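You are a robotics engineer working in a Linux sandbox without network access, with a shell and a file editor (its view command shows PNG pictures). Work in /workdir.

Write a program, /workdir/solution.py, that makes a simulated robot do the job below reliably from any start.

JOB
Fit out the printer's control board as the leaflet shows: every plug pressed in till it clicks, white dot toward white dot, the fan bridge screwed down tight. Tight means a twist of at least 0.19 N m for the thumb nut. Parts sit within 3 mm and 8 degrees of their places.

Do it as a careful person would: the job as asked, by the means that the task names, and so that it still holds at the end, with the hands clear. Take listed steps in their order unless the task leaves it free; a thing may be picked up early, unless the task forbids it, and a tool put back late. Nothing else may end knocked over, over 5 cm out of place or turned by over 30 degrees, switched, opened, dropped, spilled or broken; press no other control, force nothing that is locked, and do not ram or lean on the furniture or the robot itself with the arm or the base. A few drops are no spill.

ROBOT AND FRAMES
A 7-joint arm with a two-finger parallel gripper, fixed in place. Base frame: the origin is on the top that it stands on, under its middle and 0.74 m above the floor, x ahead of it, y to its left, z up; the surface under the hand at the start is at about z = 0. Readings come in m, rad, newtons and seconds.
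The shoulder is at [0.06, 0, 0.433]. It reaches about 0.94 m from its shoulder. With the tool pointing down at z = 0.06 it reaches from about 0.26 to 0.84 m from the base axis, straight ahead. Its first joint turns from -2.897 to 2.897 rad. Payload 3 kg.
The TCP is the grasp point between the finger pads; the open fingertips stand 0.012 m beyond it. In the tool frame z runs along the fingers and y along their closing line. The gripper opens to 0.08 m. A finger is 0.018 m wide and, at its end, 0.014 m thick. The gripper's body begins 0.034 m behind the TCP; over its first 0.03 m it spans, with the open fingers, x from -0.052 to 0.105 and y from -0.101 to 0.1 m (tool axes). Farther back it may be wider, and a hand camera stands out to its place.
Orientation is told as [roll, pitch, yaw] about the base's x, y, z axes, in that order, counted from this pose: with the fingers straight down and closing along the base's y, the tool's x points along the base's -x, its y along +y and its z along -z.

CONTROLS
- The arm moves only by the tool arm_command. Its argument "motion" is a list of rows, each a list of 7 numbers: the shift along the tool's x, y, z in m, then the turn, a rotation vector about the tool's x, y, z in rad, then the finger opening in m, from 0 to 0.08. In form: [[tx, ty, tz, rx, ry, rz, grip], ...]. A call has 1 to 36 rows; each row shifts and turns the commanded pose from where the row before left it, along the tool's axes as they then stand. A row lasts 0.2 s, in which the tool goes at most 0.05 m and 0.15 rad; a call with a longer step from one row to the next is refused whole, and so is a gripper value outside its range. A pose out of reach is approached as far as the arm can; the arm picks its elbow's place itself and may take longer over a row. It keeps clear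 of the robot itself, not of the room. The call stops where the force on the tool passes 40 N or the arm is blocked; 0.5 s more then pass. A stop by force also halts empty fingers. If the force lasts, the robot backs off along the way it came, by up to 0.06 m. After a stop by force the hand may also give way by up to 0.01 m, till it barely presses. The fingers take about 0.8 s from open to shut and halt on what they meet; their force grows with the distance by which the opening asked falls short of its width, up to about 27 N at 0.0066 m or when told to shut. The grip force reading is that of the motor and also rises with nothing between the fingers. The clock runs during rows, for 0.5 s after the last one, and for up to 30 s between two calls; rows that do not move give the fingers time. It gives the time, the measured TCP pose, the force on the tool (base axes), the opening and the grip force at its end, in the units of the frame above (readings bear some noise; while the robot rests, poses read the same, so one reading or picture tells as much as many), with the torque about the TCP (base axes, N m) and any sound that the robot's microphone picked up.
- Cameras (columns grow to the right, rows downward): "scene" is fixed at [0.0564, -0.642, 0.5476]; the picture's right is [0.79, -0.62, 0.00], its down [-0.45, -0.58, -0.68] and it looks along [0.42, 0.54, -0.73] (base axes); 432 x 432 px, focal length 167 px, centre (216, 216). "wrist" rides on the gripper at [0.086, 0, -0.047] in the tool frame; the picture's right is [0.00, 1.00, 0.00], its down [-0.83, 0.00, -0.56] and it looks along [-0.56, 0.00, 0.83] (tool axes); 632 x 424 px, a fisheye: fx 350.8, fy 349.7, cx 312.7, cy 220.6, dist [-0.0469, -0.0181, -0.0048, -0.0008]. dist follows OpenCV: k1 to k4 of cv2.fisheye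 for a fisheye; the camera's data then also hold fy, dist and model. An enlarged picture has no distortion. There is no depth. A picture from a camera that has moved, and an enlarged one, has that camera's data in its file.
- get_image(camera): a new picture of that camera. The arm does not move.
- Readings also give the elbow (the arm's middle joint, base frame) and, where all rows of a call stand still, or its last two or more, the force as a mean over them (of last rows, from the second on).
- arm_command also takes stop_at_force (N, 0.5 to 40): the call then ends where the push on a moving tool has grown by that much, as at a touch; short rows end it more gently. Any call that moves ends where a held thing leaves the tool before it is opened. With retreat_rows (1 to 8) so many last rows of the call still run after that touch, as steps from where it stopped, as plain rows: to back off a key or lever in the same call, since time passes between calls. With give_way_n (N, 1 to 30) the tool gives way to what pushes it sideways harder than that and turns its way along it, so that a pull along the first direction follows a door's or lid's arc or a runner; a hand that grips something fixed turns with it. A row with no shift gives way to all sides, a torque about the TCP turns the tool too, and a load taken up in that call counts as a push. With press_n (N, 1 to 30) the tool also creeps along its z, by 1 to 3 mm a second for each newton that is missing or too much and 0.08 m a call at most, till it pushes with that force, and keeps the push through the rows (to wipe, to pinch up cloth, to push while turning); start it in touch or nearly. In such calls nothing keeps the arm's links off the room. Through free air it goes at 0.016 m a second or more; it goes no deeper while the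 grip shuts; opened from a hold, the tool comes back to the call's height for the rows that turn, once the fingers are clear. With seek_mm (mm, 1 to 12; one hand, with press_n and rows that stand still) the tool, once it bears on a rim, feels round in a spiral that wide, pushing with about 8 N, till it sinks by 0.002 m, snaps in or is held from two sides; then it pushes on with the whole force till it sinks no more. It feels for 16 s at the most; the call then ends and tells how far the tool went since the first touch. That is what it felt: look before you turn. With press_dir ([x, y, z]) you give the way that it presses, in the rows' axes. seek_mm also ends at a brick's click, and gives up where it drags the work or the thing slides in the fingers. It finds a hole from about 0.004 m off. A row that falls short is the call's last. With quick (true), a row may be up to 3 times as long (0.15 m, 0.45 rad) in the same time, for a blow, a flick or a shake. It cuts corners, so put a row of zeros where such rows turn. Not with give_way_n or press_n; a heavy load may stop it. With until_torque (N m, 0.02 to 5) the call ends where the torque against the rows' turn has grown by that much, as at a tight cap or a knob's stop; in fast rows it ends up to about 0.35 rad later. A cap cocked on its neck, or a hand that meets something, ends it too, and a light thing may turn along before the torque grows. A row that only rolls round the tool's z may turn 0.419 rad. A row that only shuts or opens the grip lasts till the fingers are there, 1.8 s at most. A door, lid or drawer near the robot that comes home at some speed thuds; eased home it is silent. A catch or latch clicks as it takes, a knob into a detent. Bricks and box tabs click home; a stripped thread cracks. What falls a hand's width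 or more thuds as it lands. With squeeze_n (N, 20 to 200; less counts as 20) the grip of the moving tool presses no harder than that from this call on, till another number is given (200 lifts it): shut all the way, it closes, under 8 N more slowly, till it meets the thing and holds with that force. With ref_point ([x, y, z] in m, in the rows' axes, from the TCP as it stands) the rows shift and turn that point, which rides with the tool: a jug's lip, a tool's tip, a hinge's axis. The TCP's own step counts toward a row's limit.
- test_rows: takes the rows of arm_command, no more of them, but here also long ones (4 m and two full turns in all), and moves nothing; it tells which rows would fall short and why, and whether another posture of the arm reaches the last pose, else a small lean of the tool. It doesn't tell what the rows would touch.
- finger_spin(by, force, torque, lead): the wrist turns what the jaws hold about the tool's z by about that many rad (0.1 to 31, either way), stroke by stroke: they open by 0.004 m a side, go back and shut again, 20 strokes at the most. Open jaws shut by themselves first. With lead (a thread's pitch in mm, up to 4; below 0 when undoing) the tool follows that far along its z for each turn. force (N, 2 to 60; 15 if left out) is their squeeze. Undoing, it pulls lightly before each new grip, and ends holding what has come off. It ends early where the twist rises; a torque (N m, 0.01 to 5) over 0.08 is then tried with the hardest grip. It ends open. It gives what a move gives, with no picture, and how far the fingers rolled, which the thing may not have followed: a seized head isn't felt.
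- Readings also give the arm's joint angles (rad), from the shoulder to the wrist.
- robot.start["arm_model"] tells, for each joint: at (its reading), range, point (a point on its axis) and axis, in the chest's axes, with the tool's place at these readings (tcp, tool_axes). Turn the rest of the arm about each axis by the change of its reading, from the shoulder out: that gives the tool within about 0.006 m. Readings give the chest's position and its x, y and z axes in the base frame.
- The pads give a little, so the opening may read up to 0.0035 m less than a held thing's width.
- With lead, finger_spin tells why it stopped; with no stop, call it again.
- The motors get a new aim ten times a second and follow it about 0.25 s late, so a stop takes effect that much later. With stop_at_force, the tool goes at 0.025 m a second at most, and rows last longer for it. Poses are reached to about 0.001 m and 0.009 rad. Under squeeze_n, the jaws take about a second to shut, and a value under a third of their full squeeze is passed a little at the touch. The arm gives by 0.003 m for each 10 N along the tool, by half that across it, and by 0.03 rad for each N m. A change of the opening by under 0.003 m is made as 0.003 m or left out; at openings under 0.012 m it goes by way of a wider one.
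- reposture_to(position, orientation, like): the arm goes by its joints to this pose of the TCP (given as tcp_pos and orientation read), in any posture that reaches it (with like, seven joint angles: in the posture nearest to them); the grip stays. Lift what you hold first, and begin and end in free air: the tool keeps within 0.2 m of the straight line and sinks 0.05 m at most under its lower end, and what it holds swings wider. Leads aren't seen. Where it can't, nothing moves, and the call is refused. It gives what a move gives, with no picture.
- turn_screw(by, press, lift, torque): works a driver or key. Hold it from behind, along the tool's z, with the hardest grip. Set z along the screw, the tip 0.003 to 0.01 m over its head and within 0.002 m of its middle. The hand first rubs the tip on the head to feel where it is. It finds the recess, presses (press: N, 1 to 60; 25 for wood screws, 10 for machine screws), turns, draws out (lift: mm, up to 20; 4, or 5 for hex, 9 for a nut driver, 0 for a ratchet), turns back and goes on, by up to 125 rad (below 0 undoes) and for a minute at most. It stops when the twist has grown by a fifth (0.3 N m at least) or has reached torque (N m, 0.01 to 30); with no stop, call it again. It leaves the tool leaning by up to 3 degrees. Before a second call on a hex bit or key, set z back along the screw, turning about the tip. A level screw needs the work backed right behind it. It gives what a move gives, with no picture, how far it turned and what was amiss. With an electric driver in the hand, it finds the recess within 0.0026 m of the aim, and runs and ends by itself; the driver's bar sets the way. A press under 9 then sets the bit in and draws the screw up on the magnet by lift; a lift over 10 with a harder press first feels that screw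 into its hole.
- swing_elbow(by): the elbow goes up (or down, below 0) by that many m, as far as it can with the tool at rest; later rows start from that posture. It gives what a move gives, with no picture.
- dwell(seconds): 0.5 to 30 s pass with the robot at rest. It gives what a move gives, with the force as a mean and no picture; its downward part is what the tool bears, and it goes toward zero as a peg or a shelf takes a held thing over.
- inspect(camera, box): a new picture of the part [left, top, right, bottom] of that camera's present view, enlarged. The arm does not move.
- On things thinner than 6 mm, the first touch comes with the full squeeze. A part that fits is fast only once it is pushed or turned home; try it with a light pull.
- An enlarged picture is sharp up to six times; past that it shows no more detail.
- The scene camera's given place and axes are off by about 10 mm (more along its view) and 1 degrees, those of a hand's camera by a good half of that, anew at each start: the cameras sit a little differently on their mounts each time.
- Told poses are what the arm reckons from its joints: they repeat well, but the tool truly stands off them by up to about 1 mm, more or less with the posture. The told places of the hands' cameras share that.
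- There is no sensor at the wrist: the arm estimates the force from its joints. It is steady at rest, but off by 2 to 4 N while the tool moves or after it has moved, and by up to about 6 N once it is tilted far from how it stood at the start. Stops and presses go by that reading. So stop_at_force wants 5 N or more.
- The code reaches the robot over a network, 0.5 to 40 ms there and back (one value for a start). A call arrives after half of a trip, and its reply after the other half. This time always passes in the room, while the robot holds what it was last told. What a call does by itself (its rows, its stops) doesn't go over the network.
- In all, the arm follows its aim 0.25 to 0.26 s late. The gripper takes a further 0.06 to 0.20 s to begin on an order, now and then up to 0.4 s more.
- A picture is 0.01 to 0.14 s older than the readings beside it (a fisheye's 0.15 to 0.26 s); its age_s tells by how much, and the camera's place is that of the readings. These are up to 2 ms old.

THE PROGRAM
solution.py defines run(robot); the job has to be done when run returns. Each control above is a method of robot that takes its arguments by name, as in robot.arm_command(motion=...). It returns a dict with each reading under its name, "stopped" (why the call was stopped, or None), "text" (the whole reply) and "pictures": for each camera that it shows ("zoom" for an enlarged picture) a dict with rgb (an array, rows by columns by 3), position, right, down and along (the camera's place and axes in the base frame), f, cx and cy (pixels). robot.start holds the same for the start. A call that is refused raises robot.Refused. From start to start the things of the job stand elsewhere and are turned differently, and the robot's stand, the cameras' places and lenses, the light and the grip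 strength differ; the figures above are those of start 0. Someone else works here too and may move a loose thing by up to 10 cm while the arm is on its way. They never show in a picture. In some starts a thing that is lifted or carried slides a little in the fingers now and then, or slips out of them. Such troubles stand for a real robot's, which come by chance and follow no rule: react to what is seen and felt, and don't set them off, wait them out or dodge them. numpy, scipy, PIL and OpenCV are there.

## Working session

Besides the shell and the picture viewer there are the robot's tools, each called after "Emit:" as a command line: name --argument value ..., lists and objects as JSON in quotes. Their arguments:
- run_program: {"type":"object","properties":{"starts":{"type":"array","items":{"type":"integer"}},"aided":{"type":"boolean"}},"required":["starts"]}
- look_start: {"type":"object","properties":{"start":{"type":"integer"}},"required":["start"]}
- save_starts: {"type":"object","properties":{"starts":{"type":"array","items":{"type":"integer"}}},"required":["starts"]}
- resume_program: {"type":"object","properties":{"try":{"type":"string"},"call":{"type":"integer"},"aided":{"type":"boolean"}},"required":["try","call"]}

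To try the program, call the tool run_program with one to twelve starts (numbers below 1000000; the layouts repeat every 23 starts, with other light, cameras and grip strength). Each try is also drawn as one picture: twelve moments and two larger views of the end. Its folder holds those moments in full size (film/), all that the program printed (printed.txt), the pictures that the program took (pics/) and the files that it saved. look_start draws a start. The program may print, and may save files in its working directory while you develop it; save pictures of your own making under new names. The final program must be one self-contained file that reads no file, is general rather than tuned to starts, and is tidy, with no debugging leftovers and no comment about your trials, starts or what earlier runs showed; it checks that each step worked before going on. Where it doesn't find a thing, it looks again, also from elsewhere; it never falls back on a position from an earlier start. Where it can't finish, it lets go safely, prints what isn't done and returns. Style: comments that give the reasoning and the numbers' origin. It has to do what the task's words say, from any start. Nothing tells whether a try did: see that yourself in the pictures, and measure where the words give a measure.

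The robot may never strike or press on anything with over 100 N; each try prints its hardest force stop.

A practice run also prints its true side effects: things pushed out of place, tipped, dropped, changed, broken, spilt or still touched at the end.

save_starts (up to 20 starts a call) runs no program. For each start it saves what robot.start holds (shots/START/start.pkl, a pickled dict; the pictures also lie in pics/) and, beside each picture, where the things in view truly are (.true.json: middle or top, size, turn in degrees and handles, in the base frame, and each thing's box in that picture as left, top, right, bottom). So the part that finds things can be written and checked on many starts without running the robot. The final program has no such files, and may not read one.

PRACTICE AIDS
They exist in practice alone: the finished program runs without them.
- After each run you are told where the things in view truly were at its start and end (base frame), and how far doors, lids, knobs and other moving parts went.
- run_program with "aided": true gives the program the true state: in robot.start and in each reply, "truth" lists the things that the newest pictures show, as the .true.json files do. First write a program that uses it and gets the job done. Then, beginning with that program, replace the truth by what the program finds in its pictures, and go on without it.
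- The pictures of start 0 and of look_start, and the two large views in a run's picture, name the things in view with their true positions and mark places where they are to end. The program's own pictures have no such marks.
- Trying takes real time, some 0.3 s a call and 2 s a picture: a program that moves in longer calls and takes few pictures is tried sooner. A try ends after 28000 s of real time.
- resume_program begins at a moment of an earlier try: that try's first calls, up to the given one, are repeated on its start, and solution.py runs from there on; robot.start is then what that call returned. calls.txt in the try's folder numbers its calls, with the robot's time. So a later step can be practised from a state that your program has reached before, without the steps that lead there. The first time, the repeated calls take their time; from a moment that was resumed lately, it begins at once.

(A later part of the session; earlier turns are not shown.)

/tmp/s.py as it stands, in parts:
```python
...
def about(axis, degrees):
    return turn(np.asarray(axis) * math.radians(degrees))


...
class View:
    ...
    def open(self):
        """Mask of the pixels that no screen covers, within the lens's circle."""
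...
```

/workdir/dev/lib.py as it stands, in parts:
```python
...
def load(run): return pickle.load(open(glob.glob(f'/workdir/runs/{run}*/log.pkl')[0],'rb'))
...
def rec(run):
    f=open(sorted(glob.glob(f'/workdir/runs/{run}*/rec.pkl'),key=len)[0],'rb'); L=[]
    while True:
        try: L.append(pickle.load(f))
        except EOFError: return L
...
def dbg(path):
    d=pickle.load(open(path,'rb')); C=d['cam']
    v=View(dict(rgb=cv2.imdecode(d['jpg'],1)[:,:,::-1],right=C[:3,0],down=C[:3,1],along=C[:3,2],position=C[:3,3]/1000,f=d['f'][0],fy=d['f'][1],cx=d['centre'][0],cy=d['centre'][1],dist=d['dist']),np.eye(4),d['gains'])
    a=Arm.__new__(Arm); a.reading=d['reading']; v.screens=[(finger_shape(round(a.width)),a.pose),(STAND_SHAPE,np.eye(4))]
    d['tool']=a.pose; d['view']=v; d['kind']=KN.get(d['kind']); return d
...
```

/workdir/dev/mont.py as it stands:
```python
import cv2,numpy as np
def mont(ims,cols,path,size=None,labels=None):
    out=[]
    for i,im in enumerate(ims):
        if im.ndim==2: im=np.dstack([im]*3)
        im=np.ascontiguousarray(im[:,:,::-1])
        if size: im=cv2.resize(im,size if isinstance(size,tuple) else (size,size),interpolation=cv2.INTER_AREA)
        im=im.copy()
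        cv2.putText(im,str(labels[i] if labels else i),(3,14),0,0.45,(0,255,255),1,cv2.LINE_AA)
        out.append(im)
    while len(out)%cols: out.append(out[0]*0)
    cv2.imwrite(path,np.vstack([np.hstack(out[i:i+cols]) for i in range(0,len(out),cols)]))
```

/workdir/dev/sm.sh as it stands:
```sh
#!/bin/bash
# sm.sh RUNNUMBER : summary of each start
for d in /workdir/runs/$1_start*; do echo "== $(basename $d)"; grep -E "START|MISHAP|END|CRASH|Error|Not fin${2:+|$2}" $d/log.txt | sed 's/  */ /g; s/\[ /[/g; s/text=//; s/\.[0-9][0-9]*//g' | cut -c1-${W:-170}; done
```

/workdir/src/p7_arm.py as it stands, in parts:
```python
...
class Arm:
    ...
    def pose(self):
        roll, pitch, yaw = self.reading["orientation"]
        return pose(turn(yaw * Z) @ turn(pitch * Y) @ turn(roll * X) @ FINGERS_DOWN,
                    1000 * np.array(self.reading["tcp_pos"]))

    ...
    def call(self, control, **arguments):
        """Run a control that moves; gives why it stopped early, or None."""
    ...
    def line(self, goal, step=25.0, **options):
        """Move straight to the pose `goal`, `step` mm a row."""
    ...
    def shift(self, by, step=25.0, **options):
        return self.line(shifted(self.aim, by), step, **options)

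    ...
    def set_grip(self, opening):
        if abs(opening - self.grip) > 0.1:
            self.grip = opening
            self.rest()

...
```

```bash
cd /workdir; cat dev/stats.py dev/t_acc.py; python dev/stats.py 019 | head -100
```

```text
import sys,glob,re,numpy as np
np.set_printoptions(suppress=True,linewidth=200,precision=1)
def arr(l,k):
    m=re.search(k+r'=\[([^\]]*)\]',l); return np.array(m[1].split(),float)
def val(l,k): return float(re.search(k+r'=(-?[\d.]+)',l)[1])
rows=[]; sets=[]; ch={}
for f in sorted(glob.glob(f'/workdir/runs/{sys.argv[1]}*/log.txt')):
    s=f.split('start')[1].split('/')[0]; cur=None; prev=''
    for l in open(f):
        m=re.match(r'\[(\d+) c\d+\] (\w+) (.*)',l)
        if not m: continue
        n,tag,r=m.groups()
        if tag=='plan': plan=l; kind=r.split(' purpose')[0]; pur=re.search('purpose=(\S+)',l)[1]
        if tag=='held' and prev=='grip': ch.setdefault('top' if arr(plan,'up')[2]<-.9 else 'tilt',[]).append(arr(l,'change'))
        if tag=='set': sets.append(val(l,'left'))
        if tag=='enter': cur=[kind,f"{s}:{n} {kind[:6]} l{val(plan,'lean'):.0f} w{val(plan,'width'):.0f} enter{arr(l,'off')}{'S' if 'snap' in l else ''}"]; rows.append(cur)
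        if tag in('seek','press','top'): cur[1]+=f" {tag}{arr(l,'off')}{'S' if 'snap' in l else ''}"
        if tag=='spin': cur[1]+=f" spin{val(l,'rolled'):.0f}"
        if tag=='twist': cur[1]+=' tw'+str((arr(l,'twists')*100).round().astype(int).tolist()).replace(' ','')
        prev=tag
if len(sys.argv)<3:
    for k,v in ch.items(): print(k,len(v),np.median(v,0),np.percentile(v,5,0),np.percentile(v,95,0))
    print('set left',np.percentile(sets,[0,10,50,90,100]))
for k,r in sorted(rows,key=lambda x:x[0]):
    if re.search(sys.argv[2] if len(sys.argv)>2 else 'top|seek|fuse',k+r): print(re.sub(' +',' ',r).replace('[ ','['))
from lib import *
def things(r):
    t=r.get('truth') or []; return t['things'] if isinstance(t,dict) else t
A={}
for r in sorted(glob.glob(f'/workdir/runs/{sys.argv[1]}*')):
    L=rec(os.path.basename(r)); fin=[np.array(t['centre'])*1000 for l in L[-3:] for t in things(l[2]) if 'board' not in t['name']]
    D=[(f,pickle.load(open(f,'rb'))) for f in sorted(glob.glob(r+'/dbg/*.pkl'))]; k2=0
    for f,d in D:
        if d['tag'] not in('place','refit','held') or d['T'] is None: continue
        k=KN[d['kind']]; T=d['T']; m=apply(T,k.shape.middle*[0,0,1]); C=np.array([t['centre'] for t in things(L[d['call']][2])]).reshape(-1,3)*1000
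        if not len(C): continue
        c=C[norm(C-m,axis=1).argmin()]
        if norm(c-m)>8: continue
        s=unit((m-d['cam'][:3,3])*[1,1,0]); F=np.array([s,np.cross(Z,s),Z])
        if d['tag']=='place':
            B=d['kw']['_board']; pl=min((apply(B,p) for q,p,_ in STEPS if q is k),key=lambda p:norm((p-m)[:2])); ft=min(fin,key=lambda p:norm((p-pl)[:2]))
            if norm((ft-pl)[:2])<5:
                A.setdefault(('slot',k.name),[]).append(F@((pl-ft)*[1,1,0]))
                k2+=1
                if len(sys.argv)>2 and k2%2==0 and k.name[:3] in sys.argv[2]: print(r[-2:],f[-7:-4],k.name[:5],'part err',(F@(m-c)).round(1),'slot err',(F@(pl-ft))[:2].round(1),'sight',s[:2].round(1))
        A.setdefault((d['tag'],k.name),[]).append(F@(m-c))
for k,v in sorted(A.items()):
    if k[0]!='held': print(k,len(v),np.mean(v,0).round(1),np.std(v,0).round(1))
top 70 [-0.   0.3  0.8 -0.   0.1  0.1] [-1.1 -0.5 -0.5 -1.1 -0.8 -1.6] [1.4 1.  1.9 0.9 3.6 1.4]
tilt 44 [ 0.8  0.2  0.4 -0.1  0.1 -0. ] [-1.4 -0.5 -1.1 -0.9 -6.6 -1.5] [2.3 0.8 2.3 1.  3.2 1.1]
set left [-1.5 -0.9  0.3  1.5  2.2]
0:112 blue d l0 w14 enter[-0. -0.4 5.5] press[-2.1 2.4 0.5] top[0.4 -0.4 0.1]S
18:60 blue d l0 w14 enter[1.5 0.2 1.1] press[1.4 0.4 -1.9] top[0.2 0.2 1.1]S
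3:188 green l0 w15 enter[2.7 -0.7 6. ] press[2.7 -0.6 2.4] top[1. -0.9 -0.6]S
0:239 red fu l4 w19 enter[0.4 -0.6 2.5] press[0.6 -0.8 0.4] top[0.9 -1.6 -0.2]S
18:280 red fu l4 w19 enter[0.8 0.3 2.5] press[0.9 0.4 -1.5]S
22:260 red fu l7 w19 enter[2.1 -0.3 2.6] press[2.6 -0.3 -0.2]S
3:243 red fu l7 w19 enter[0.1 -0.1 3.9] press[2.4 -0.1 0.5] top[0.5 0.1 -0.7]S
0:323 spacer l0 w16 enter[1.2 -1.1 44.5] seek[0.3 0.4 -0.6]
18:416 spacer l0 w16 enter[0.4 -0.3 43.7] seek[-0.3 -0.5 -0.3]
0:367 thumb l0 w25 enter[-0.1 0.8 1.1] spin18 spin18 spin4 top[0.5 -0.1 -0.4] tw[12,12,26,20,11,16,15,30,20,6,20,26] tw[14,21,23,32,20,12,20,22,18,26,34,24] tw[20,8,8,18,18,20,26,28,32,32]
0:387 thumb l0 w25 enter[0.1 0.8 0.5] spin18 spin18 spin5 top[-0.7 -0.4 -0.3] tw[8,2,4,13,18,14,25,16,9,27,18,9] tw[3,8,-18,-12,9,-12,-12,10,16,20,24,26] tw[1,-13,-5,0,-1,15,34,19,13,9,29,32] tw[15,15,13,18,11,17,2,12,7,20,17,-6] tw[20,20,16,17,10,12,7,10,20,26,20,20] tw[8,-8,6,-4,-8,9,20,18,30,36,29]
18:456 thumb l0 w25 enter[-0. -0.2 0.7] spin17 spin15 spin5 top[-0.5 0.1 0.8] tw[25,16,19,31,19,20,24,14,16,16,19,22] tw[20,24,20,30,22,26,24,30,46,32]
18:475 thumb l0 w25 enter[0.5 -0.6 0.8] spin17 spin17 spin5 top[0.2 -0.2 0.8] tw[38,34,18,44,38,12,50,48,30]
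18:366 wirele l4 w24 enter[0.3 1.1 6.1] seek[-2.9 0.5 -0.7]S press[-2.9 0.4 -0.7]S
0:259 yellow l5 w19 enter[-0.5 0.4 2.6] press[-0.1 -0.4 -1.6]S
18:300 yellow l0 w19 enter[0.6 0.1 4.2] seek[3.5 0.8 1.3] press[4. 0.6 0.9] top[1.7 -0.7 4.3] top[1.2 -0.5 3.4] top[1. 0.2 3.2]
18:324 yellow l0 w19 enter[-0.8 0.1 4.7] press[-1.3 0.1 1. ] top[0.2 0.2 0.7]S
22:294 yellow l5 w19 enter[-1. 0.1 4.7] seek[1.9 0.5 -0.3]S press[2. 0.3 -1.6]S
3:264 yellow l3 w19 enter[-0.6 0.6 4.6] seek[-2.7 -0.3 2.1] press[-2.9 0.2 0.6] top[4.1 0.4 -1.1]S/workdir/dev/stats.py:13: SyntaxWarning: invalid escape sequence '\S'
  if tag=='plan': plan=l; kind=r.split(' purpose')[0]; pur=re.search('purpose=(\S+)',l)[1]
```

```bash
cd /workdir; cat dev/sol_dev.py; grep -h REFUSED runs/019*/log.txt | sed 's/\([0-9]\.[0-9][0-9]\)[0-9]*/\1/g' | cut -c1-520 | head -12; bash dev/sm.sh 019
```

```text
import sys,time,traceback; sys.path.insert(0,'/workdir/dev')
import lib
from lib import *
def run(robot):
    out=sys.stdout; sys.stdout=open('log.txt','w'); t0=time.time()
    robot=Rec(robot); J=lib.Job; jobs=[]
    def make(r):
        j=J(r); jobs.append(j); lib._dbg.update(on=True,robot=robot,arm=j.arm,job=j); return j
    lib.Job=make
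    try: lib.run(robot)
    except Exception: traceback.print_exc(file=sys.stdout); print('CRASH')
    try: audit(robot,jobs[0])
    except Exception: traceback.print_exc(file=sys.stdout)
    print('END done',jobs[0].done,'real',round(time.time()-t0),'cpu',round(time.process_time()),'calls',robot.n)
    sys.stdout.flush(); sys.stdout=out
REFUSED reposture_to {'position': [0.17, 0.36, 0.09], 'orientation': [0.0, 1.02, 2.79], 'like': [1.94, 0.64, -0.30, 2.37, -0.93, 0.94, -0.25]} from [1.44, 0.51, -0.05, 2.45, -1.63, 0.48, -3.49] it found no way there; nothing moved
REFUSED reposture_to {'position': [0.09, 0.40, 0.09], 'orientation': [-0.00, 1.04, 2.44], 'like': [1.90, 0.76, -0.15, 2.04, -0.51, 1.27, -0.29]} from [1.44, 0.46, -0.05, 2.47, -1.6, 0.48, -3.52] it found no way there; nothing moved
REFUSED reposture_to {'position': [0.09, 0.40, 0.09], 'orientation': [-0.00, 1.04, 2.44], 'like': [1.90, 0.76, -0.15, 2.04, -0.51, 1.27, -0.29]} from [1.43, 0.42, -0.04, 2.49, -1.56, 0.49, -3.56] it found no way there; nothing moved
REFUSED reposture_to {'position': [0.09, 0.40, 0.09], 'orientation': [-0.00, 1.04, 2.44], 'like': [1.90, 0.76, -0.15, 2.04, -0.51, 1.27, -0.29]} from [1.43, 0.39, -0.04, 2.51, -1.53, 0.49, -3.60] it found no way there; nothing moved
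REFUSED reposture_to {'position': [0.09, 0.37, 0.09], 'orientation': [-9.91e-17, -0.68, -1.04], 'like': [1.57, 0.55, 0.00, 2.31, -0.39, 0.92, -3.29]} from [1.98, 0.69, -0.22, 2.20, -0.43, 1.06, -0.30] it found no way there; nothing moved
REFUSED reposture_to {'position': [0.09, 0.37, 0.09], 'orientation': [-0.00, -0.67, -1.04], 'like': [1.65, 0.55, -0.06, 2.32, -0.34, 0.90, -3.33]} from [1.98, 0.65, -0.22, 2.22, -0.44, 1.08, -0.30] it found no way there; nothing moved
REFUSED reposture_to {'position': [0.09, 0.37, 0.09], 'orientation': [-0.00, -0.67, -1.04], 'like': [1.65, 0.55, -0.06, 2.32, -0.34, 0.90, -3.33]} from [1.98, 0.62, -0.22, 2.23, -0.44, 1.10, -0.31] it found no way there; nothing moved
REFUSED reposture_to {'position': [0.09, 0.37, 0.09], 'orientation': [-0.00, -0.67, -1.04], 'like': [1.65, 0.55, -0.06, 2.32, -0.34, 0.90, -3.33]} from [1.98, 0.59, -0.22, 2.24, -0.44, 1.12, -0.32] it found no way there; nothing moved
REFUSED reposture_to {'position': [0.09, 0.37, 0.09], 'orientation': [-0.00, -0.67, -1.04], 'like': [1.65, 0.55, -0.06, 2.32, -0.34, 0.90, -3.33]} from [1.98, 0.55, -0.22, 2.25, -0.45, 1.14, -0.32] it found no way there; nothing moved
REFUSED reposture_to {'position': [0.09, 0.37, 0.09], 'orientation': [-0.00, -0.67, -1.04], 'like': [1.65, 0.55, -0.06, 2.32, -0.34, 0.90, -3.33]} from [1.98, 0.52, -0.22, 2.26, -0.45, 1.16, -0.33] it found no way there; nothing moved
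REFUSED reposture_to {'position': [0.09, 0.37, 0.09], 'orientation': [-0.00, -0.67, -1.04], 'like': [1.65, 0.55, -0.06, 2.32, -0.34, 0.90, -3.33]} from [1.98, 0.49, -0.22, 2.27, -0.46, 1.18, -0.33] it found no way there; nothing moved
REFUSED reposture_to {'position': [0.09, 0.37, 0.09], 'orientation': [-9.91e-17, -0.68, -1.04], 'like': [1.57, 0.55, 0.01, 2.31, -0.39, 0.92, -3.29]} from [1.94, 0.68, -0.18, 2.19, -0.43, 1.08, -0.33] it found no way there; nothing moved
== 019_start0
[42 c49] START count=[4 1 3 1 1 1 1 1 2 1 2] t=36
END done 18 real 1394 cpu 47 calls 854
== 019_start18
[36 c43] START count=[4 1 3 1 1 1 1 1 2 1 2] t=34
[110 c190] MISHAP refused: it found no way there; nothing moved at=[160 407 86] t=271
[111 c191] MISHAP refused: it found no way there; nothing moved at=[160 407 98] t=272
[112 c192] MISHAP refused: it found no way there; nothing moved at=[160 407 110] t=273
[113 c193] MISHAP refused: it found no way there; nothing moved at=[160 407 122] t=273
[142 c253] MISHAP the gold driver isn't where it was at=[400 160 80] t=359
[149 c263] MISHAP the fingers missed the gold driver at=[406 123 20. ] t=374
[306 c587] MISHAP the yellow fuse didn't click at=[510 260. 79] t=891
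[386 c729] MISHAP the spacer isn't where it was at=[195 447 82] t=1102
[423 c790] MISHAP the fingers missed the fan bridge at=[629 169 16] t=1182
END done 18 real 1477 cpu 60 calls 947
== 019_start22
[35 c41] START count=[4 1 3 1 1 1 1 1 2 1 1] t=36
[46 c71] MISHAP refused: it found no way there; nothing moved at=[79 378 84] t=85
[47 c72] MISHAP refused: it found no way there; nothing moved at=[79 378 97] t=86
[48 c73] MISHAP refused: it found no way there; nothing moved at=[79 379 109. ] t=86
[49 c74] MISHAP refused: it found no way there; nothing moved at=[80 378 121. ] t=87
[50 c75] MISHAP refused: it found no way there; nothing moved at=[79 379. 133] t=88
[51 c76] MISHAP refused: it found no way there; nothing moved at=[79 379 145] t=89
[52 c77] MISHAP refused: it found no way there; nothing moved at=[79 378 156] t=90
[80 c144] MISHAP refused: it found no way there; nothing moved at=[77 378 86] t=189
[81 c145] MISHAP refused: it found no way there; nothing moved at=[77 379. 97] t=190
[82 c146] MISHAP refused: it found no way there; nothing moved at=[77 378 110. ] t=191
[83 c147] MISHAP refused: it found no way there; nothing moved at=[77 379 122. ] t=192
[84 c148] MISHAP refused: it found no way there; nothing moved at=[78. 379 133] t=193
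[85 c149] MISHAP refused: it found no way there; nothing moved at=[77 378 145] t=193
[86 c150] MISHAP refused: it found no way there; nothing moved at=[77 379 158. ] t=194
[136 c254] MISHAP refused: it found no way there; nothing moved at=[449 -93 86] t=351
[137 c255] MISHAP refused: it found no way there; nothing moved at=[449 -93 98] t=352
[138 c256] MISHAP refused: it found no way there; nothing moved at=[449 -94 110] t=353
[139 c257] MISHAP refused: it found no way there; nothing moved at=[449 -94 122] t=354
[140 c258] MISHAP refused: it found no way there; nothing moved at=[449 -94 134] t=354
[141 c259] MISHAP refused: it found no way there; nothing moved at=[449 -94 146. ] t=355
[142 c260] MISHAP refused: it found no way there; nothing moved at=[449 -93 158] t=356
[273 c517] MISHAP the fingers missed the relay at=[540 106 22] t=751
[322 c601] MISHAP the fingers missed the wireless module at=[821 132 48] t=892
[341 c636] MISHAP the wireless module is nowhere to be seen at=[455 319 154. ] t=929
[351 c651] MISHAP the fingers missed the wireless module at=[820 133 49] t=947
[369 c685] MISHAP the wireless module is nowhere to be seen at=[455 320. 153] t=984
Not finished, as the wireless module is nowhere to be seen. Not fitted: wireless module, firmware stick, spacer, spacer, fan bridge, thumb nut, thumb nut
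END done 11 real 855 cpu 48 calls 692
== 019_start3
[42 c49] START count=[4 1 3 1 1 1 1 1 2 1 2] t=36
[53 c71] MISHAP refused: it found no way there; nothing moved at=[159 478 85] t=78
[54 c72] MISHAP refused: it found no way there; nothing moved at=[159 479. 96] t=79
[55 c73] MISHAP refused: it found no way there; nothing moved at=[160. 478 109] t=80
[56 c74] MISHAP refused: it found no way there; nothing moved at=[160 478 121] t=80
[57 c75] MISHAP refused: it found no way there; nothing moved at=[160. 478 133] t=81
[58 c76] MISHAP refused: it found no way there; nothing moved at=[160 479 146. ] t=82
[59 c77] MISHAP refused: it found no way there; nothing moved at=[159 478 157] t=83
[279 c514] MISHAP the held thing left the tool; the commanded pose is now the measured one at=[453 197 87] t=787
[287 c529] MISHAP the held thing left the tool; the commanded pose is now the measured one at=[550 160. 91] t=809
[315 c577] MISHAP the fingers missed the wireless module at=[729 305 48] t=876
[335 c615] MISHAP the wireless module is nowhere to be seen at=[444 420 153] t=920
[356 c653] MISHAP the wireless module is nowhere to be seen at=[444 420 153] t=966
Not finished, as the wireless module is nowhere to be seen. Not fitted: wireless module, firmware stick, spacer, spacer, fan bridge, thumb nut, thumb nut
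END done 11 real 834 cpu 43 calls 659
```

```bash
cd /workdir; python dev/stats.py 019 'blue|green|gold|relay|wire|firm' 2>/dev/null | head -70; cd dev; python t_acc.py 019
```

```text
0:66 blue d l0 w14 enter[0. -0.1 0.4] press[-0.1 -0.1 -1.1]S
0:92 blue d l0 w14 enter[-0.2 -0.1 -0.3] press[-0.4 -0.4 -1.8]S
0:112 blue d l0 w14 enter[-0. -0.4 5.5] press[-2.1 2.4 0.5] top[0.4 -0.4 0.1]S
0:135 blue d l0 w14 enter[-0.1 -0.2 -0.4] press[0.6 -0.1 -1.6]S
18:60 blue d l0 w14 enter[1.5 0.2 1.1] press[1.4 0.4 -1.9] top[0.2 0.2 1.1]S
18:81 blue d l0 w14 enter[-1.7 0.1 6.8] press[-2.4 0.1 0.7]S
18:103 blue d l0 w14 enter[0.2 -0.6 -0.3] press[0. -0.8 -1.6]S
18:129 blue d l0 w14 enter[0.2 1.2 7.2] press[-2.3 1.1 0.1]S
22:67 blue d l0 w14 enter[0.1 0.1 7.4] press[-1.4 0.1 0.1]S
22:103 blue d l0 w14 enter[0.1 0.6 -0.3] press[0.5 0.2 -1.7]S
22:123 blue d l0 w14 enter[0.4 -0.6 -0. ] press[0. -0.2 -1.3]S
22:158 blue d l0 w14 enter[-0. 0.5 -1.2] press[0.4 0.5 -2.6]S
3:76 blue d l0 w14 enter[-0.3 0.1 -0.4] press[-0.2 0.4 -2. ]S
3:96 blue d l0 w14 enter[0.4 0.5 -0.7] press[0.1 0.1 -1.7]S
3:116 blue d l0 w14 enter[1.3 0. 6.5] press[2. -0.3 0.2]S
3:136 blue d l0 w14 enter[0.2 -0. 1.5] press[0.1 -0.4 -1.9]S
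0:307 firmwa l0 w18 enter[0. 0.9 4.4] press[2. -1. -2.2]S
18:381 firmwa l0 w18 enter[1.9 -0.3 4. ] press[2. -0.4 -1.5]S
0:157 gold d l0 w14 enter[0.2 0.1 0.4] press[0.2 0.1 -1.3]S
18:172 gold d l0 w14 enter[0.2 0.1 -0.6] press[0. 0.6 -2.3]S
22:178 gold d l0 w14 enter[0.6 0.9 -0.7] press[0.5 0.8 -1.8]S
3:162 gold d l0 w14 enter[-0. 0.3 0.1] press[0.4 0.3 -1.1]S
0:177 green l0 w15 enter[0.6 -0.8 4.9] press[1. -1.1 -0.1]S
0:197 green l0 w15 enter[1.1 -1.2 3.5] press[1. -1. -0.2]S
0:217 green l0 w15 enter[0.2 -0.4 3.8] press[0.6 -0.6 -1. ]S
18:208 green l0 w15 enter[-0.7 1.2 4.3] press[-0.7 1.1 -0.8]S
18:228 green l0 w15 enter[0.5 0.1 7.8] press[-3.1 -0.5 0.2]S
18:260 green l0 w15 enter[0.9 0.4 4.2] press[1.1 0.2 -0. ]S
22:198 green l0 w15 enter[-0.9 -0.5 4.7] press[-1.5 -0.4 -0.4]S
22:224 green l0 w15 enter[1.6 -0.1 5.1] press[1.6 0.3 -0.6]S
22:246 green l0 w15 enter[0.5 0.1 2.1] press[0.5 0.3 -2.5]S
3:188 green l0 w15 enter[2.7 -0.7 6. ] press[2.7 -0.6 2.4] top[1. -0.9 -0.6]S
3:209 green l0 w15 enter[1.4 -0.6 4.9] press[2.1 -0.3 -0.5]S
3:229 green l0 w15 enter[-1.1 -0.2 4.6] press[-0.9 0.2 -0.3]S
0:279 relay l0 w22 enter[0.2 -0.8 1.2] press[-0.1 -0.8 -0. ]S
18:353 relay l0 w22 enter[-0.6 0.8 3.1] press[-1.6 0.7 -1.1]S
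22:315 relay l0 w22 enter[-0.1 -0.3 -0.2] press[0.2 -0.6 -1.7]S
3:308 relay l0 w22 enter[-0.3 -0.2 0.2] press[-0. -0.5 -1.4]S
0:293 wirele l0 w24 enter[-0.5 0.4 2.1] press[0.5 -0.5 -1.2]S
18:366 wirele l4 w24 enter[0.3 1.1 6.1] seek[-2.9 0.5 -0.7]S press[-2.9 0.4 -0.7]S
('place', 'blue driver') 32 [-1.   0.2 -1. ] [1.  0.5 0.8]
('place', 'fan bridge') 4 [-0.8 -0.4 -1.5] [1.5 0.4 0.9]
('place', 'firmware stick') 4 [ 0.2  0.9 -1.5] [0.4 0.5 0.7]
('place', 'gold driver') 8 [ 0.1  0.3 -1.1] [0.5 0.7 1.1]
('place', 'green plug') 24 [-1.6  0.4 -0.2] [0.9 0.6 0.8]
('place', 'red fuse') 8 [-0.3 -0.1 -1.1] [1.1 0.6 0.8]
('place', 'relay') 8 [ 0.1  1.1 -1.1] [1.  0.1 0.7]
('place', 'spacer') 8 [-0.5 -0.2 -1. ] [0.7 0.2 0.5]
('place', 'thumb nut') 2 [-0.4 -0.5 -0.3] [0.  0.2 0.2]
('place', 'wireless module') 3 [ 0.   1.  -1.2] [0.1 0.2 0.5]
('place', 'yellow fuse') 9 [-0.4  0.3 -1.2] [0.9 0.4 0.8]
('refit', 'blue driver') 42 [-0.8  0.4  0. ] [0.8 0.8 1. ]
('refit', 'fan bridge') 4 [-0.8 -0.4 -1.8] [0.9 0.8 0.5]
('refit', 'firmware stick') 3 [-0.5  0.7 -1.3] [0.3 0.2 0.6]
('refit', 'gold driver') 13 [-0.6 -0.2 -0.2] [1.1 0.8 0.9]
('refit', 'green plug') 32 [-0.6  0.4 -0.3] [1.1 1.1 0.9]
('refit', 'red fuse') 7 [-0.2 -0.  -0.7] [0.8 0.5 0.4]
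('refit', 'relay') 14 [ 0.3  0.6 -1.6] [1.7 0.9 1.3]
('refit', 'spacer') 8 [-0.4  0.3 -0.5] [0.7 0.9 0.4]
('refit', 'thumb nut') 1 [-0.6  0.5  0.5] [0. 0. 0.]
('refit', 'wireless module') 5 [-0.5  0.2 -0.2] [0.6 0.5 1.3]
('refit', 'yellow fuse') 9 [ 0.4  0.5 -0.9] [1.  0.7 0.8]
('slot', 'blue driver') 32 [-0.3  0.   0. ] [0.8 0.5 0. ]
('slot', 'fan bridge') 4 [-0.7 -0.5  0. ] [1.1 0.2 0. ]
('slot', 'firmware stick') 4 [-0.4  1.1  0. ] [1.1 0.4 0. ]
('slot', 'gold driver') 8 [0.3 0.2 0. ] [0.8 0.6 0. ]
('slot', 'green plug') 24 [-0.2  0.4  0. ] [0.9 0.5 0. ]
('slot', 'red fuse') 8 [0.5 0.2 0. ] [0.9 0.4 0. ]
('slot', 'relay') 8 [0.3 0.6 0. ] [0.4 0.2 0. ]
('slot', 'spacer') 8 [ 0.2 -0.2  0. ] [0.6 0.4 0. ]
('slot', 'thumb nut') 2 [-0.  -0.8  0. ] [0. 0. 0.]
('slot', 'wireless module') 3 [0.3 0.9 0. ] [0.6 0.4 0. ]
('slot', 'yellow fuse') 9 [0.1 0.3 0. ] [0.7 0.4 0. ]
```

```bash
cd /workdir/dev; cat > t_nut.py <<'E'
from lib import *
L=rec(sys.argv[1]); first=[i for i,l in enumerate(L) if l[0]=='finger_spin'][0]
def things(r):
    t=r.get('truth') or []; return t['things'] if isinstance(t,dict) else t
print([t for t in things(L[-1][2]) if 'nut' in t['name']])
last=None
for i in range(first-1,len(L)):
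    n,kw,r=L[i]
    if 'tcp_pos' not in r: continue
    N=[t for t in things(r) if 'nut' in t['name'] and norm(np.array(t['centre'][:2])-r['tcp_pos'][:2])<.02]
    if n=='finger_spin': print('\n',i,r['stopped'],r.get('fingers rolled'),r['t'])
    if r['width']<.026 and r['width']>.01 or n=='finger_spin': print(f"{i}:h{math.degrees(r['orientation'][2]):.1f} n{N[0].get('yaw') if N else None} {r['wrist_torque'][2]:.2f}",end=' | ')
    elif r['width']>.03: print(f"(open {r['wrist_torque'][2]:.2f})",end='')
E
python t_nut.py 019_start0
```

```text
[]
663:h-44.9 nNone 0.11 | 
 664 None 18.151 1017.0
664:h174.5 nNone -0.04 | (open 0.16)
 666 None 18.151 1085.1
666:h174.4 nNone 0.22 | (open -0.01)
 668 the twist at the wrist rose to the torque asked for 3.857 1117.8
668:h-91.1 nNone 0.08 | (open 0.00)(open -0.06)(open -0.04)(open 0.31)(open 0.03)679:h-35.2 nNone 0.05 | 680:h-35.5 nNone 0.14 | 681:h-36.9 nNone 0.14 | 682:h-38.2 nNone 0.29 | 683:h-39.0 nNone 0.23 | 684:h-39.6 nNone 0.13 | 685:h-40.8 nNone 0.18 | 686:h-41.5 nNone 0.17 | 687:h-42.2 nNone 0.33 | 688:h-42.8 nNone 0.23 | 689:h-43.5 nNone 0.08 | 690:h-44.6 nNone 0.23 | 691:h-45.2 nNone 0.29 | (open 0.01)(open 0.12)694:h-34.8 nNone 0.04 | 695:h-35.3 nNone 0.16 | 696:h-36.1 nNone 0.23 | 697:h-36.4 nNone 0.25 | 698:h-37.0 nNone 0.34 | 699:h-37.8 nNone 0.22 | 700:h-38.1 nNone 0.14 | 701:h-39.8 nNone 0.22 | 702:h-40.5 nNone 0.24 | 703:h-40.7 nNone 0.20 | 704:h-41.4 nNone 0.28 | 705:h-42.1 nNone 0.36 | 706:h-42.8 nNone 0.26 | (open 0.23)(open 0.08)709:h-34.7 nNone 0.01 | 710:h-35.2 nNone 0.20 | 711:h-36.1 nNone 0.08 | 712:h-37.4 nNone 0.08 | 713:h-38.7 nNone 0.19 | 714:h-39.5 nNone 0.18 | 715:h-40.1 nNone 0.21 | 716:h-40.4 nNone 0.26 | 717:h-41.3 nNone 0.28 | 718:h-41.7 nNone 0.32 | 719:h-42.3 nNone 0.32 | (open 0.07)(open -0.26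)(open -0.25)(open -0.03)(open 0.09)(open 0.01)(open 0.11)(open 0.14)729:h-120.2 n56.0 0.10 | 730:h-120.2 n56.0 0.00 | 731:h-107.5 n68.0 0.05 | 732:h-94.8 n81.0 0.15 | 733:h-82.1 n94.0 -0.10 | 734:h-69.7 n106.0 0.11 | 735:h-57.3 n118.0 0.13 | 736:h-45.1 n131.0 -0.11 | 738:h-45.1 n131.0 -0.03 | 739:h-45.1 n131.0 0.03 | 741:h-45.1 n131.0 0.21 | 743:h-45.1 n130.0 0.22 | 
 744 None 17.977 1250.8
744:h-175.9 n174.0 -0.04 | (open 0.13)
 746 None 17.977 1324.5
746:h-175.7 n-141.0 -0.07 | (open 0.26)
 748 it turns too hard, or the strokes slip, at about 0.24 N m 5.48 1366.9
748:h-24.9 n149.0 0.03 | (open 0.09)(open -0.08)(open -0.21)(open 0.06)(open 0.33)759:h-35.1 n149.0 0.14 | 760:h-35.4 n149.0 0.15 | 761:h-36.8 n149.0 0.09 | 762:h-38.3 n149.0 0.11 | 763:h-39.7 n149.0 0.20 | 764:h-40.7 n149.0 0.25 | 765:h-41.2 n149.0 0.21 | 766:h-41.6 n149.0 0.32 | 767:h-42.4 n149.0 0.23 | 768:h-42.8 n149.0 0.16 | 769:h-44.1 n149.0 0.34 | 770:h-44.8 n149.0 0.25 | 771:h-45.6 n149.0 0.16 | (open -0.05)(open 0.00)774:h-35.1 n149.0 0.23 | 775:h-35.4 n149.0 0.14 | 776:h-36.8 n149.0 0.19 | 777:h-38.4 n149.0 -0.07 | 778:h-39.7 n149.0 -0.01 | 779:h-41.5 n149.0 0.21 | 780:h-42.9 n149.0 0.00 | 781:h-44.2 n149.0 0.00 | 782:h-45.8 n149.0 0.22 | 783:h-47.0 n149.0 0.27 | 784:h-47.7 n149.0 0.32 | 785:h-48.5 n149.0 0.36 | 786:h-48.9 n149.0 0.37 | (open -0.19)(open 0.15)789:h-34.7 n149.0 0.12 | 790:h-35.1 n149.0 0.07 | 791:h-37.0 n149.0 -0.07 | 792:h-38.7 n149.0 0.01 | 793:h-39.8 n149.0 0.06 | 794:h-41.2 n149.0 0.05 | 795:h-42.6 n149.0 0.21 | 796:h-43.3 n149.0 0.40 | 797:h-44.2 n148.0 0.25 | 798:h-44.6 n148.0 0.19 | 799:h-44.9 n148.0 0.15 | 800:h-46.7 n148.0 0.35 | 801:h-47.4 n148.0 0.38 | (open 0.13)(open -0.01)804:h-35.0 n148.0 -0.06 | 805:h-35.3 n148.0 0.12 | 806:h-35.8 n148.0 0.12 | 807:h-36.5 n148.0 0.10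 | 808:h-37.2 n148.0 0.15 | 809:h-37.8 n148.0 0.08 | 810:h-39.3 n148.0 0.14 | 811:h-39.8 n148.0 -0.01 | 812:h-41.2 n148.0 0.09 | 813:h-43.1 n148.0 0.04 | 814:h-44.3 n148.0 0.17 | 815:h-44.6 n148.0 0.14 | 816:h-45.5 n148.0 -0.09 | (open -0.14)(open 0.00)819:h-34.7 n148.0 0.12 | 820:h-35.1 n148.0 0.26 | 821:h-36.0 n148.0 0.26 | 822:h-36.5 n148.0 0.22 | 823:h-37.1 n148.0 0.23 | 824:h-37.6 n148.0 0.16 | 825:h-39.3 n148.0 0.18 | 826:h-41.0 n148.0 0.13 | 827:h-42.3 n148.0 0.16 | 828:h-43.7 n148.0 0.26 | 829:h-44.3 n148.0 0.32 | 830:h-45.1 n148.0 0.26 | 831:h-45.3 n148.0 0.26 | (open 0.13)(open 0.09)834:h-34.9 n148.0 0.11 | 835:h-35.2 n148.0 0.13 | 836:h-36.7 n148.0 -0.02 | 837:h-38.3 n148.0 0.11 | 838:h-39.7 n148.0 0.01 | 839:h-41.2 n148.0 -0.03 | 840:h-43.1 n148.0 0.14 | 841:h-44.4 n148.0 0.25 | 842:h-44.8 n148.0 0.24 | 843:h-45.6 n148.0 0.35 | 844:h-45.8 n148.0 0.42 | 845:h-46.6 n148.0 0.34 | (open 0.00)(open 0.07)(open -0.06)(open 0.02)(open -0.01)(open -0.12)
```

```bash
cd /workdir; ls runs/019_start0; cd dev; cat > t_nut2.py <<'E'
from lib import *
L=rec(sys.argv[1])
def things(r):
    t=r.get('truth') or []; return t['things'] if isinstance(t,dict) else t
for i in (743,744,746,748,845):
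    n,kw,r=L[i]; print(i,[t for t in things(r) if 'nut' in t['name']][:2])
print(L[748][2]['text'][:1500]); print(type(L[748][2]['truth']), L[748][2].keys())
print([t for t in things(L[845][2]) if 'board' in t['name']])
E
python t_nut2.py 019_start0 | cut -c1-1500
```

```text
calls.txt
dbg
film
film.png
log.txt
pics
printed.txt
rec.pkl
solution.py
state
743 [{'name': 'thumb nut', 'centre': [0.517, -0.326, 0.062], 'size': [0.025, 0.025, 0.014], 'yaw': 130.0, 'tilt': 0, 'foot_top_z': [0.055, 0.069]}]
744 [{'name': 'thumb nut', 'centre': [0.517, -0.326, 0.059], 'size': [0.025, 0.025, 0.014], 'yaw': 174.0, 'tilt': 0, 'foot_top_z': [0.052, 0.066]}]
746 [{'name': 'thumb nut', 'centre': [0.517, -0.326, 0.056], 'size': [0.025, 0.025, 0.014], 'yaw': -141.0, 'tilt': 0, 'foot_top_z': [0.049, 0.063]}]
748 [{'name': 'thumb nut', 'centre': [0.517, -0.326, 0.056], 'size': [0.025, 0.025, 0.014], 'yaw': 149.0, 'tilt': 0, 'foot_top_z': [0.049, 0.063]}]
845 [{'name': 'thumb nut', 'centre': [0.517, -0.326, 0.056], 'size': [0.025, 0.025, 0.014], 'yaw': 148.0, 'tilt': 0, 'foot_top_z': [0.049, 0.063]}]
t: 1366.9
tcp_pos: [0.5176, -0.3262, 0.0731]
orientation: [-0.009, -0.031, -0.434]
contact_force: [-0.2, -1.7, 0.2]
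mean force: [-0.03, -1.77, 0.12]
wrist_torque: [0.27, 0.0, 0.03]
width: 0.0376
finger_force: 0.1
joint angles: [-0.517, 0.721, -0.08, 2.107, 0.176, 0.288, -0.309]
elbow: [0.2918, -0.1389, 0.6161]
chest position: [-0.0, -0.0001, 0.4331]
chest axes: [[1.0, 0.0, 0.0], [0.0, 1.0, 0.0], [0.0, 0.0, 1.0]]
fingers rolled: 5.48
strokes: 5
stopped: it turns too hard, or the strokes slip, at about 0.24 N m
<class 'list'> dict_keys(['stopped', 'text', 't', 'tcp_pos', 'orientation', 'contact_force', 'mean force', 'wrist_torque', 'width', 'finger_force', 'joint angles', 'elbow', 'chest position', 'chest axes', 'fingers rolled', 'strokes', 'truth', 'pictures'])
[]
```

```bash
cd /workdir; grep -n finger_spin runs/017_start0/calls.txt | cut -c1-200; cd dev; cat > t_nut3.py <<'E'
from lib import *
def things(r):
    t=r.get('truth') or []; return t['things'] if isinstance(t,dict) else t
for run in ('017_start0','019_start18'):
  L=rec(run)
  for i,(n,kw,r) in enumerate(L):
    if n=='finger_spin' or (i+1<len(L) and L[i+1][0]=='finger_spin'):
        print(run,i,n[:6],kw if n=='finger_spin' else '',r['tcp_pos'],r['orientation'][2],r['joint angles'][6],[(t['yaw'],t['foot_top_z']) for t in things(r) if 'nut' in t['name'] and norm(np.array(t['centre'][:2])-r['tcp_pos'][:2])<.02],r['stopped'] and r['stopped'][-30:])
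E
python t_nut3.py
```

```text
176:176 280.1 s finger_spin
178:178 352.0 s finger_spin
180:180 396.9 s finger_spin
203:203 482.7 s finger_spin
205:205 544.0 s finger_spin
207:207 610.0 s finger_spin
209:209 626.1 s finger_spin
017_start0 175 arm_co  [0.3828, -0.1915, 0.0728] -0.695 0.311 [] , as far along as the tool got
017_start0 176 finger {'by': 31, 'lead': 1, 'torque': 0.28} [0.3808, -0.1908, 0.0712] 3.133 1.667 [] NoneTraceback (most recent call last):
  File "/workdir/dev/t_nut3.py", line 8, in <module>
    print(run,i,n[:6],kw if n=='finger_spin' else '',r['tcp_pos'],r['orientation'][2],r['joint angles'][6],[(t['yaw'],t['foot_top_z']) for t in things(r) if 'nut' in t['name'] and norm(np.array(t['centre'][:2])-r['tcp_pos'][:2])<.02],r['stopped'] and r['stopped'][-30:])
                                                     ~^^^^^^^^^^^
KeyError: 'tcp_pos'
```

```bash
cd /workdir/dev; grep -E "\] scan" ../runs/019_start22/log.txt | cut -c1-150 | head -8; cat > t_fing.py <<'E'
from lib import *
ims=[]
for a in sys.argv[1:]:
    r,n=a.split(':'); d=dbg(f'/workdir/runs/{r}/dbg/{int(n):03d}.pkl'); v=d['view']; im=v.rgb.copy()
    c,_=cv2.findContours(v.open.astype(np.uint8),cv2.RETR_LIST,cv2.CHAIN_APPROX_NONE); cv2.drawContours(im,c,-1,(255,0,0),1); ims.append(im)
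cv2.imwrite('/workdir/pics/a.jpg',np.hstack(ims)[:,:,::-1])
E
python t_fing.py 019_start22:274 019_start22:323
```

```text
[13 c18] scan  blobs=['blue [292. -38.] 242', 'blue [314. 302.] 199', 'blue [367. -55.] 196', 'blue [414. 310.] 73', 'yellow [385. 109.] 187', 'yellow
[28 c35] scan  blobs=['yellow [633. -81.] 465', 'green [883.  -0.] 257', 'green [780. 101.] 314', 'green [712. 254.] 266', 'orange [540. 106.] 410', '
[55 c88] scan  blobs=[]
[89 c161] scan  blobs=[]
[145 c271] scan  blobs=['yellow [439. -41.] 488']
[274 c521] scan  blobs=['orange [539. 103.] 467', 'white [405. 197.] 118']
[323 c605] scan  blobs=['white [470. 264.] 111', 'white [566. 263.] 120', 'white [533. 263.] 114']
[327 c610] scan  blobs=['white [448. 143.] 369', 'white [479. 157.] 375', 'white [501. 156.] 342', 'white [594. 139.] 144', 'white [561. 159.] 551', '
```

View /workdir/pics/a.jpg

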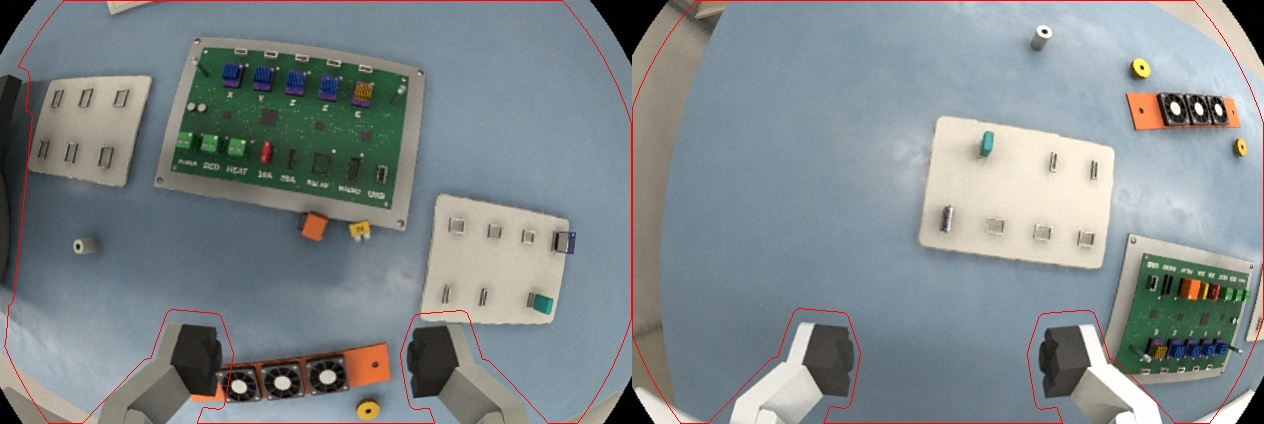

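```bash
cd /workdir; sed -n 170,185p runs/017_start0/calls.txt; python - <<'E'
import sys; sys.path.insert(0,'dev')
from lib import *
L=rec('017_start0')
for i in range(176,183): print(i,L[i][0],L[i][2].get('tcp_pos'),L[i][2].get('orientation'),L[i][2].get('stopped'),L[i][2].get('fingers rolled'),L[i][2].get('joint angles'))
d=pickle.load(open(sorted(glob.glob('runs/019_start0/state/*.pkl'))[0],'rb')); print(d['board'].round(4).tolist())
E
```

```text
170 207.7 s arm_command
171 207.7 s inspect
172 208.5 s arm_command
173 208.5 s inspect
174 209.4 s arm_command
175 210.9 s arm_command
176 280.1 s finger_spin
177 280.1 s get_image
178 352.0 s finger_spin
179 352.0 s get_image
180 396.9 s finger_spin
181 396.9 s get_image
182 397.9 s arm_command
183 398.8 s arm_command
184 398.8 s inspect
185 403.6 s reposture_to
176 finger_spin [0.3808, -0.1908, 0.0712] [-0.004, 0.002, 3.133] None 18.151 [-0.164, 0.555, -0.141, 2.562, 1.199, 0.084, 1.667]
177 get_image None None None None None
178 finger_spin [0.381, -0.1903, 0.0709] [-0.004, 0.009, 2.948] None 15.882 [-0.086, 0.567, -0.206, 2.545, 1.312, 0.119, 1.765]
179 get_image None None None None None
180 finger_spin [0.3811, -0.1907, 0.0712] [0.016, -0.004, -1.47] it turns too hard, or the strokes slip, at about 0.24 N m 3.84 [-0.442, 0.538, 0.079, 2.621, 0.866, -0.047, 0.23]
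181 get_image None None None None None
182 arm_command [0.381, -0.1907, 0.0712] [0.016, -0.004, -1.47] None None [-0.442, 0.538, 0.079, 2.621, 0.866, -0.047, 0.23]
[[0.707, 0.7072, 0.0, 424.336], [-0.7072, 0.707, -0.0, -283.6158], [-0.0, -0.0, 1.0, 9.9419], [0.0, 0.0, 0.0, 1.0]]
```

```bash
cd /workdir; cat > solution.py <<'E'
import sys,time,traceback; sys.path.insert(0,'/workdir/dev')
import lib
from lib import *
def run(robot):
    a=Arm.__new__(Arm); a.robot=robot; a.heard=''; a.load=np.zeros((0,16)); a.grip=36
    a.reading=robot.dwell(seconds=0.5); a.aim=a.pose
    def nut():
        return [t['yaw'] for t in robot.get_image(camera='wrist')['truth'] if 'nut' in t['name'] and norm(np.array(t['centre'][:2])-a.reading['tcp_pos'][:2])<.02]
    def show(tag,s=None): print(tag,'h%.1f'%math.degrees(a.reading['orientation'][2]),nut(),a.reading['wrist_torque'][2],a.force,'w%.1f'%a.width,a.reading['finger_force'],s and s[:70],a.heard,flush=True)
    c=np.array([381.3,-190.8,0])
    show('start')
    def tool(yaw,z): return pose(about(Z,yaw)@FINGERS_DOWN,c+z*Z)
    for t in (0.05,0.12,0.19,0.26,0.5):
        s=a.call('finger_spin',by=6,lead=0.05,torque=t); show(f'spin {t} rolled {a.reading["fingers rolled"]}',s)
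    a.aim=a.pose; a.grip=36
    for th,step in ((0.3,2),(0.4,2),(0.5,2),(0.6,2),(0.4,7),(0.6,7),(0.8,7)):
        a.set_grip(36); a.line(pose(a.aim[:3,:3],c+76*Z)); a.line(tool(-32,76)); a.line(tool(-32,66)); a.set_grip(0)
        n=round(24/step)
        s=a.call('arm_command',motion=[[0,0,0,0,0,math.radians(step),0]]*n,until_torque=th); a.aim=a.pose; show(f'roll {th} {step}',s)
    a.set_grip(36); a.line(tool(-45,76)); a.line(tool(-45,66)); a.set_grip(0); p=a.pose
    for i in range(6):
        s=a.shift(3*Z,1); print('pull',(a.pose-p)[:3,3],a.force,s,a.width)
    a.set_grip(36); a.shift(40*Z)
E
```

```text
(no output)
```

Emit:
resume_program --try "017_start0" --call 179 --aided true

```text
start 0: the program crashed; ended at 533 s after 69 calls; force stops 2, the hardest at 49 N; side effects: none; picture: runs/020_start0/film.png
truly, at the start (base frame, m): fan bridge middle [0.331, -0.376, 0.007], turned -45.0 degrees; white spacer middle [0.411, -0.045, 0.017], turned -120.0 degrees; white spacer middle [0.495, -0.465, 0.017], turned 52.0 degrees; blue motor driver middle [0.222, -0.271, 0.008], turned 120.0 degrees; blue motor driver middle [0.339, -0.178, 0.011], turned 153.0 degrees; blue motor driver middle [0.293, -0.046, 0.008], turned -70.0 degrees; blue motor driver middle [0.171, -0.203, 0.014], turned -59.0 degrees; gold motor driver middle [0.371, -0.142, 0.009], turned 135.0 degrees; green terminal plug middle [0.233, -0.466, 0.008], turned 148.0 degrees; green terminal plug middle [0.577, -0.649, 0.008], turned -82.0 degrees; green terminal plug middle [0.288, -0.58, 0.008], turned -158.0 degrees; red fuse middle [0.477, -0.518, 0.003], turned -81.0 degrees; yellow fuse middle [0.536, -0.25, 0.003], turned 57.0 degrees; orange relay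 middle [0.245, 0.028, 0.009], turned 149.0 degrees; wireless module middle [0.694, -0.477, 0.026], turned -50.0 degrees; teal firmware stick middle [0.625, -0.502, 0.027], turned -50.0 degrees
truly, at the end (base frame, m): fan bridge middle [0.45, -0.258, 0.052], turned -45.0 degrees; white spacer middle [0.381, -0.19, 0.028], turned -125.0 degrees; blue motor driver middle [0.222, -0.271, 0.008], turned 120.0 degrees; blue motor driver middle [0.339, -0.178, 0.011], turned 153.0 degrees; blue motor driver middle [0.293, -0.046, 0.008], turned -70.0 degrees; blue motor driver middle [0.171, -0.203, 0.014], turned -59.0 degrees; gold motor driver middle [0.371, -0.142, 0.009], turned 135.0 degrees; green terminal plug middle [0.233, -0.466, 0.008], turned 148.0 degrees; green terminal plug middle [0.577, -0.649, 0.008], turned -82.0 degrees; green terminal plug middle [0.288, -0.58, 0.008], turned -158.0 degrees; red fuse middle [0.388, -0.303, 0.021], turned -46.0 degrees; yellow fuse middle [0.536, -0.25, 0.003], turned 57.0 degrees; wireless module middle [0.694, -0.477, 0.026], turned -50.0 degrees; teal firmware stick middle [0.625, -0.502, 0.027], turned -50.0 degrees; thumb nut middle [0.118, -0.389, 0.007], turned 56.0 degrees; thumb nut middle [0.381, -0.19, 0.056], turned -93.0 degrees
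start h168.9 [105.0] 0.22 [-0.5 -2.3  0.4] w57.6 0.1 None 
spin 0.05 rolled 0.0 h-164.7 [105.0] 0.11 [ 0.  -3.4  2.4] w55.0 1.0 the force on the tool passed its limit at 49 N (the readings are from  
spin 0.12 rolled 2.723 h-162.9 [7.0] -0.05 [-1.4 -0.5  4. ] w23.8 16.6 the force on the tool passed its limit at 40 N (the readings are from  
spin 0.19 rolled 2.74 h-119.6 [-87.0] -0.19 [-0.9 -0.4 -0.3] w79.8 0.0 the twist at the wrist rose to the torque asked for 
spin 0.26 rolled 6.004 h-103.5 [] -0.05 [-0.3 -0.3 -0.1] w37.8 0.1 None 
spin 0.5 rolled 2.566 h-75.5 [-88.0] 0.08 [-0.4 -2.3 -0.1] w37.6 0.0 it turns too hard, or the strokes slip, at about 0.25 N m 
roll 0.3 2 h-41.3 [-91.0] -0.09 [ 0.1 -1.6  0.2] w24.2 27.3 stopped in row 6: the torque grew by the amount asked; the commanded p 
roll 0.4 2 h-55.7 [-92.0] -0.01 [ 1.5 -0.7  0.2] w24.0 27.0 None 
roll 0.5 2 h-55.8 [-92.0] 0.27 [1.3 1.1 0.3] w24.0 26.1 None 
roll 0.6 2 h-56.0 [-92.0] 0.06 [1.5 1.7 1.3] w24.0 27.1 None 
roll 0.4 7 h-40.5 [-92.0] 0.15 [ 0.  -0.4  1.6] w24.2 26.9 stopped in row 3: the torque grew by the amount asked; the commanded p 
roll 0.6 7 h-52.9 [-93.0] 0.11 [0.9 1.1 0. ] w24.0 27.3 None 
roll 0.8 7 h-53.3 [-93.0] 0.21 [ 2.  -1.1  0.6] w24.2 26.7 None 
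pull [0.  0.  0.1] [ 2.7  0.6 -4.9] None 24.2
pull [-0.5  0.1  0.9] [  5.1   0.2 -12.7] None 24.2
pull [-0.8  0.8  3.7] [  5.5  -0.9 -14.7] None 23.8
pull [-0.8  1.   6.3] [  5.3   2.  -15.8] None 23.7
Traceback (most recent call last):
  File "solution.py", line 22, in run
    s=a.shift(3*Z,1); print('pull',(a.pose-p)[:3,3],a.force,s,a.width)
  File "/workdir/src/p7_arm.py", line 83, in shift
    return self.line(shifted(self.aim, by), step, **options)
           ~~~~~~~~~^^^^^^^^^^^^^^^^^^^^^^^^^^^^^^^^^^^^^^^^
  File "/workdir/src/p7_arm.py", line 77, in line
    stopped = self.call("arm_command", motion=np.array(rows).tolist(), **options)
  File "/workdir/src/p7_arm.py", line 66, in call
    raise Mishap(stopped)
lib.Mishap: stopped in row 3: the held thing left the tool; the commanded pose is now the measured one
```

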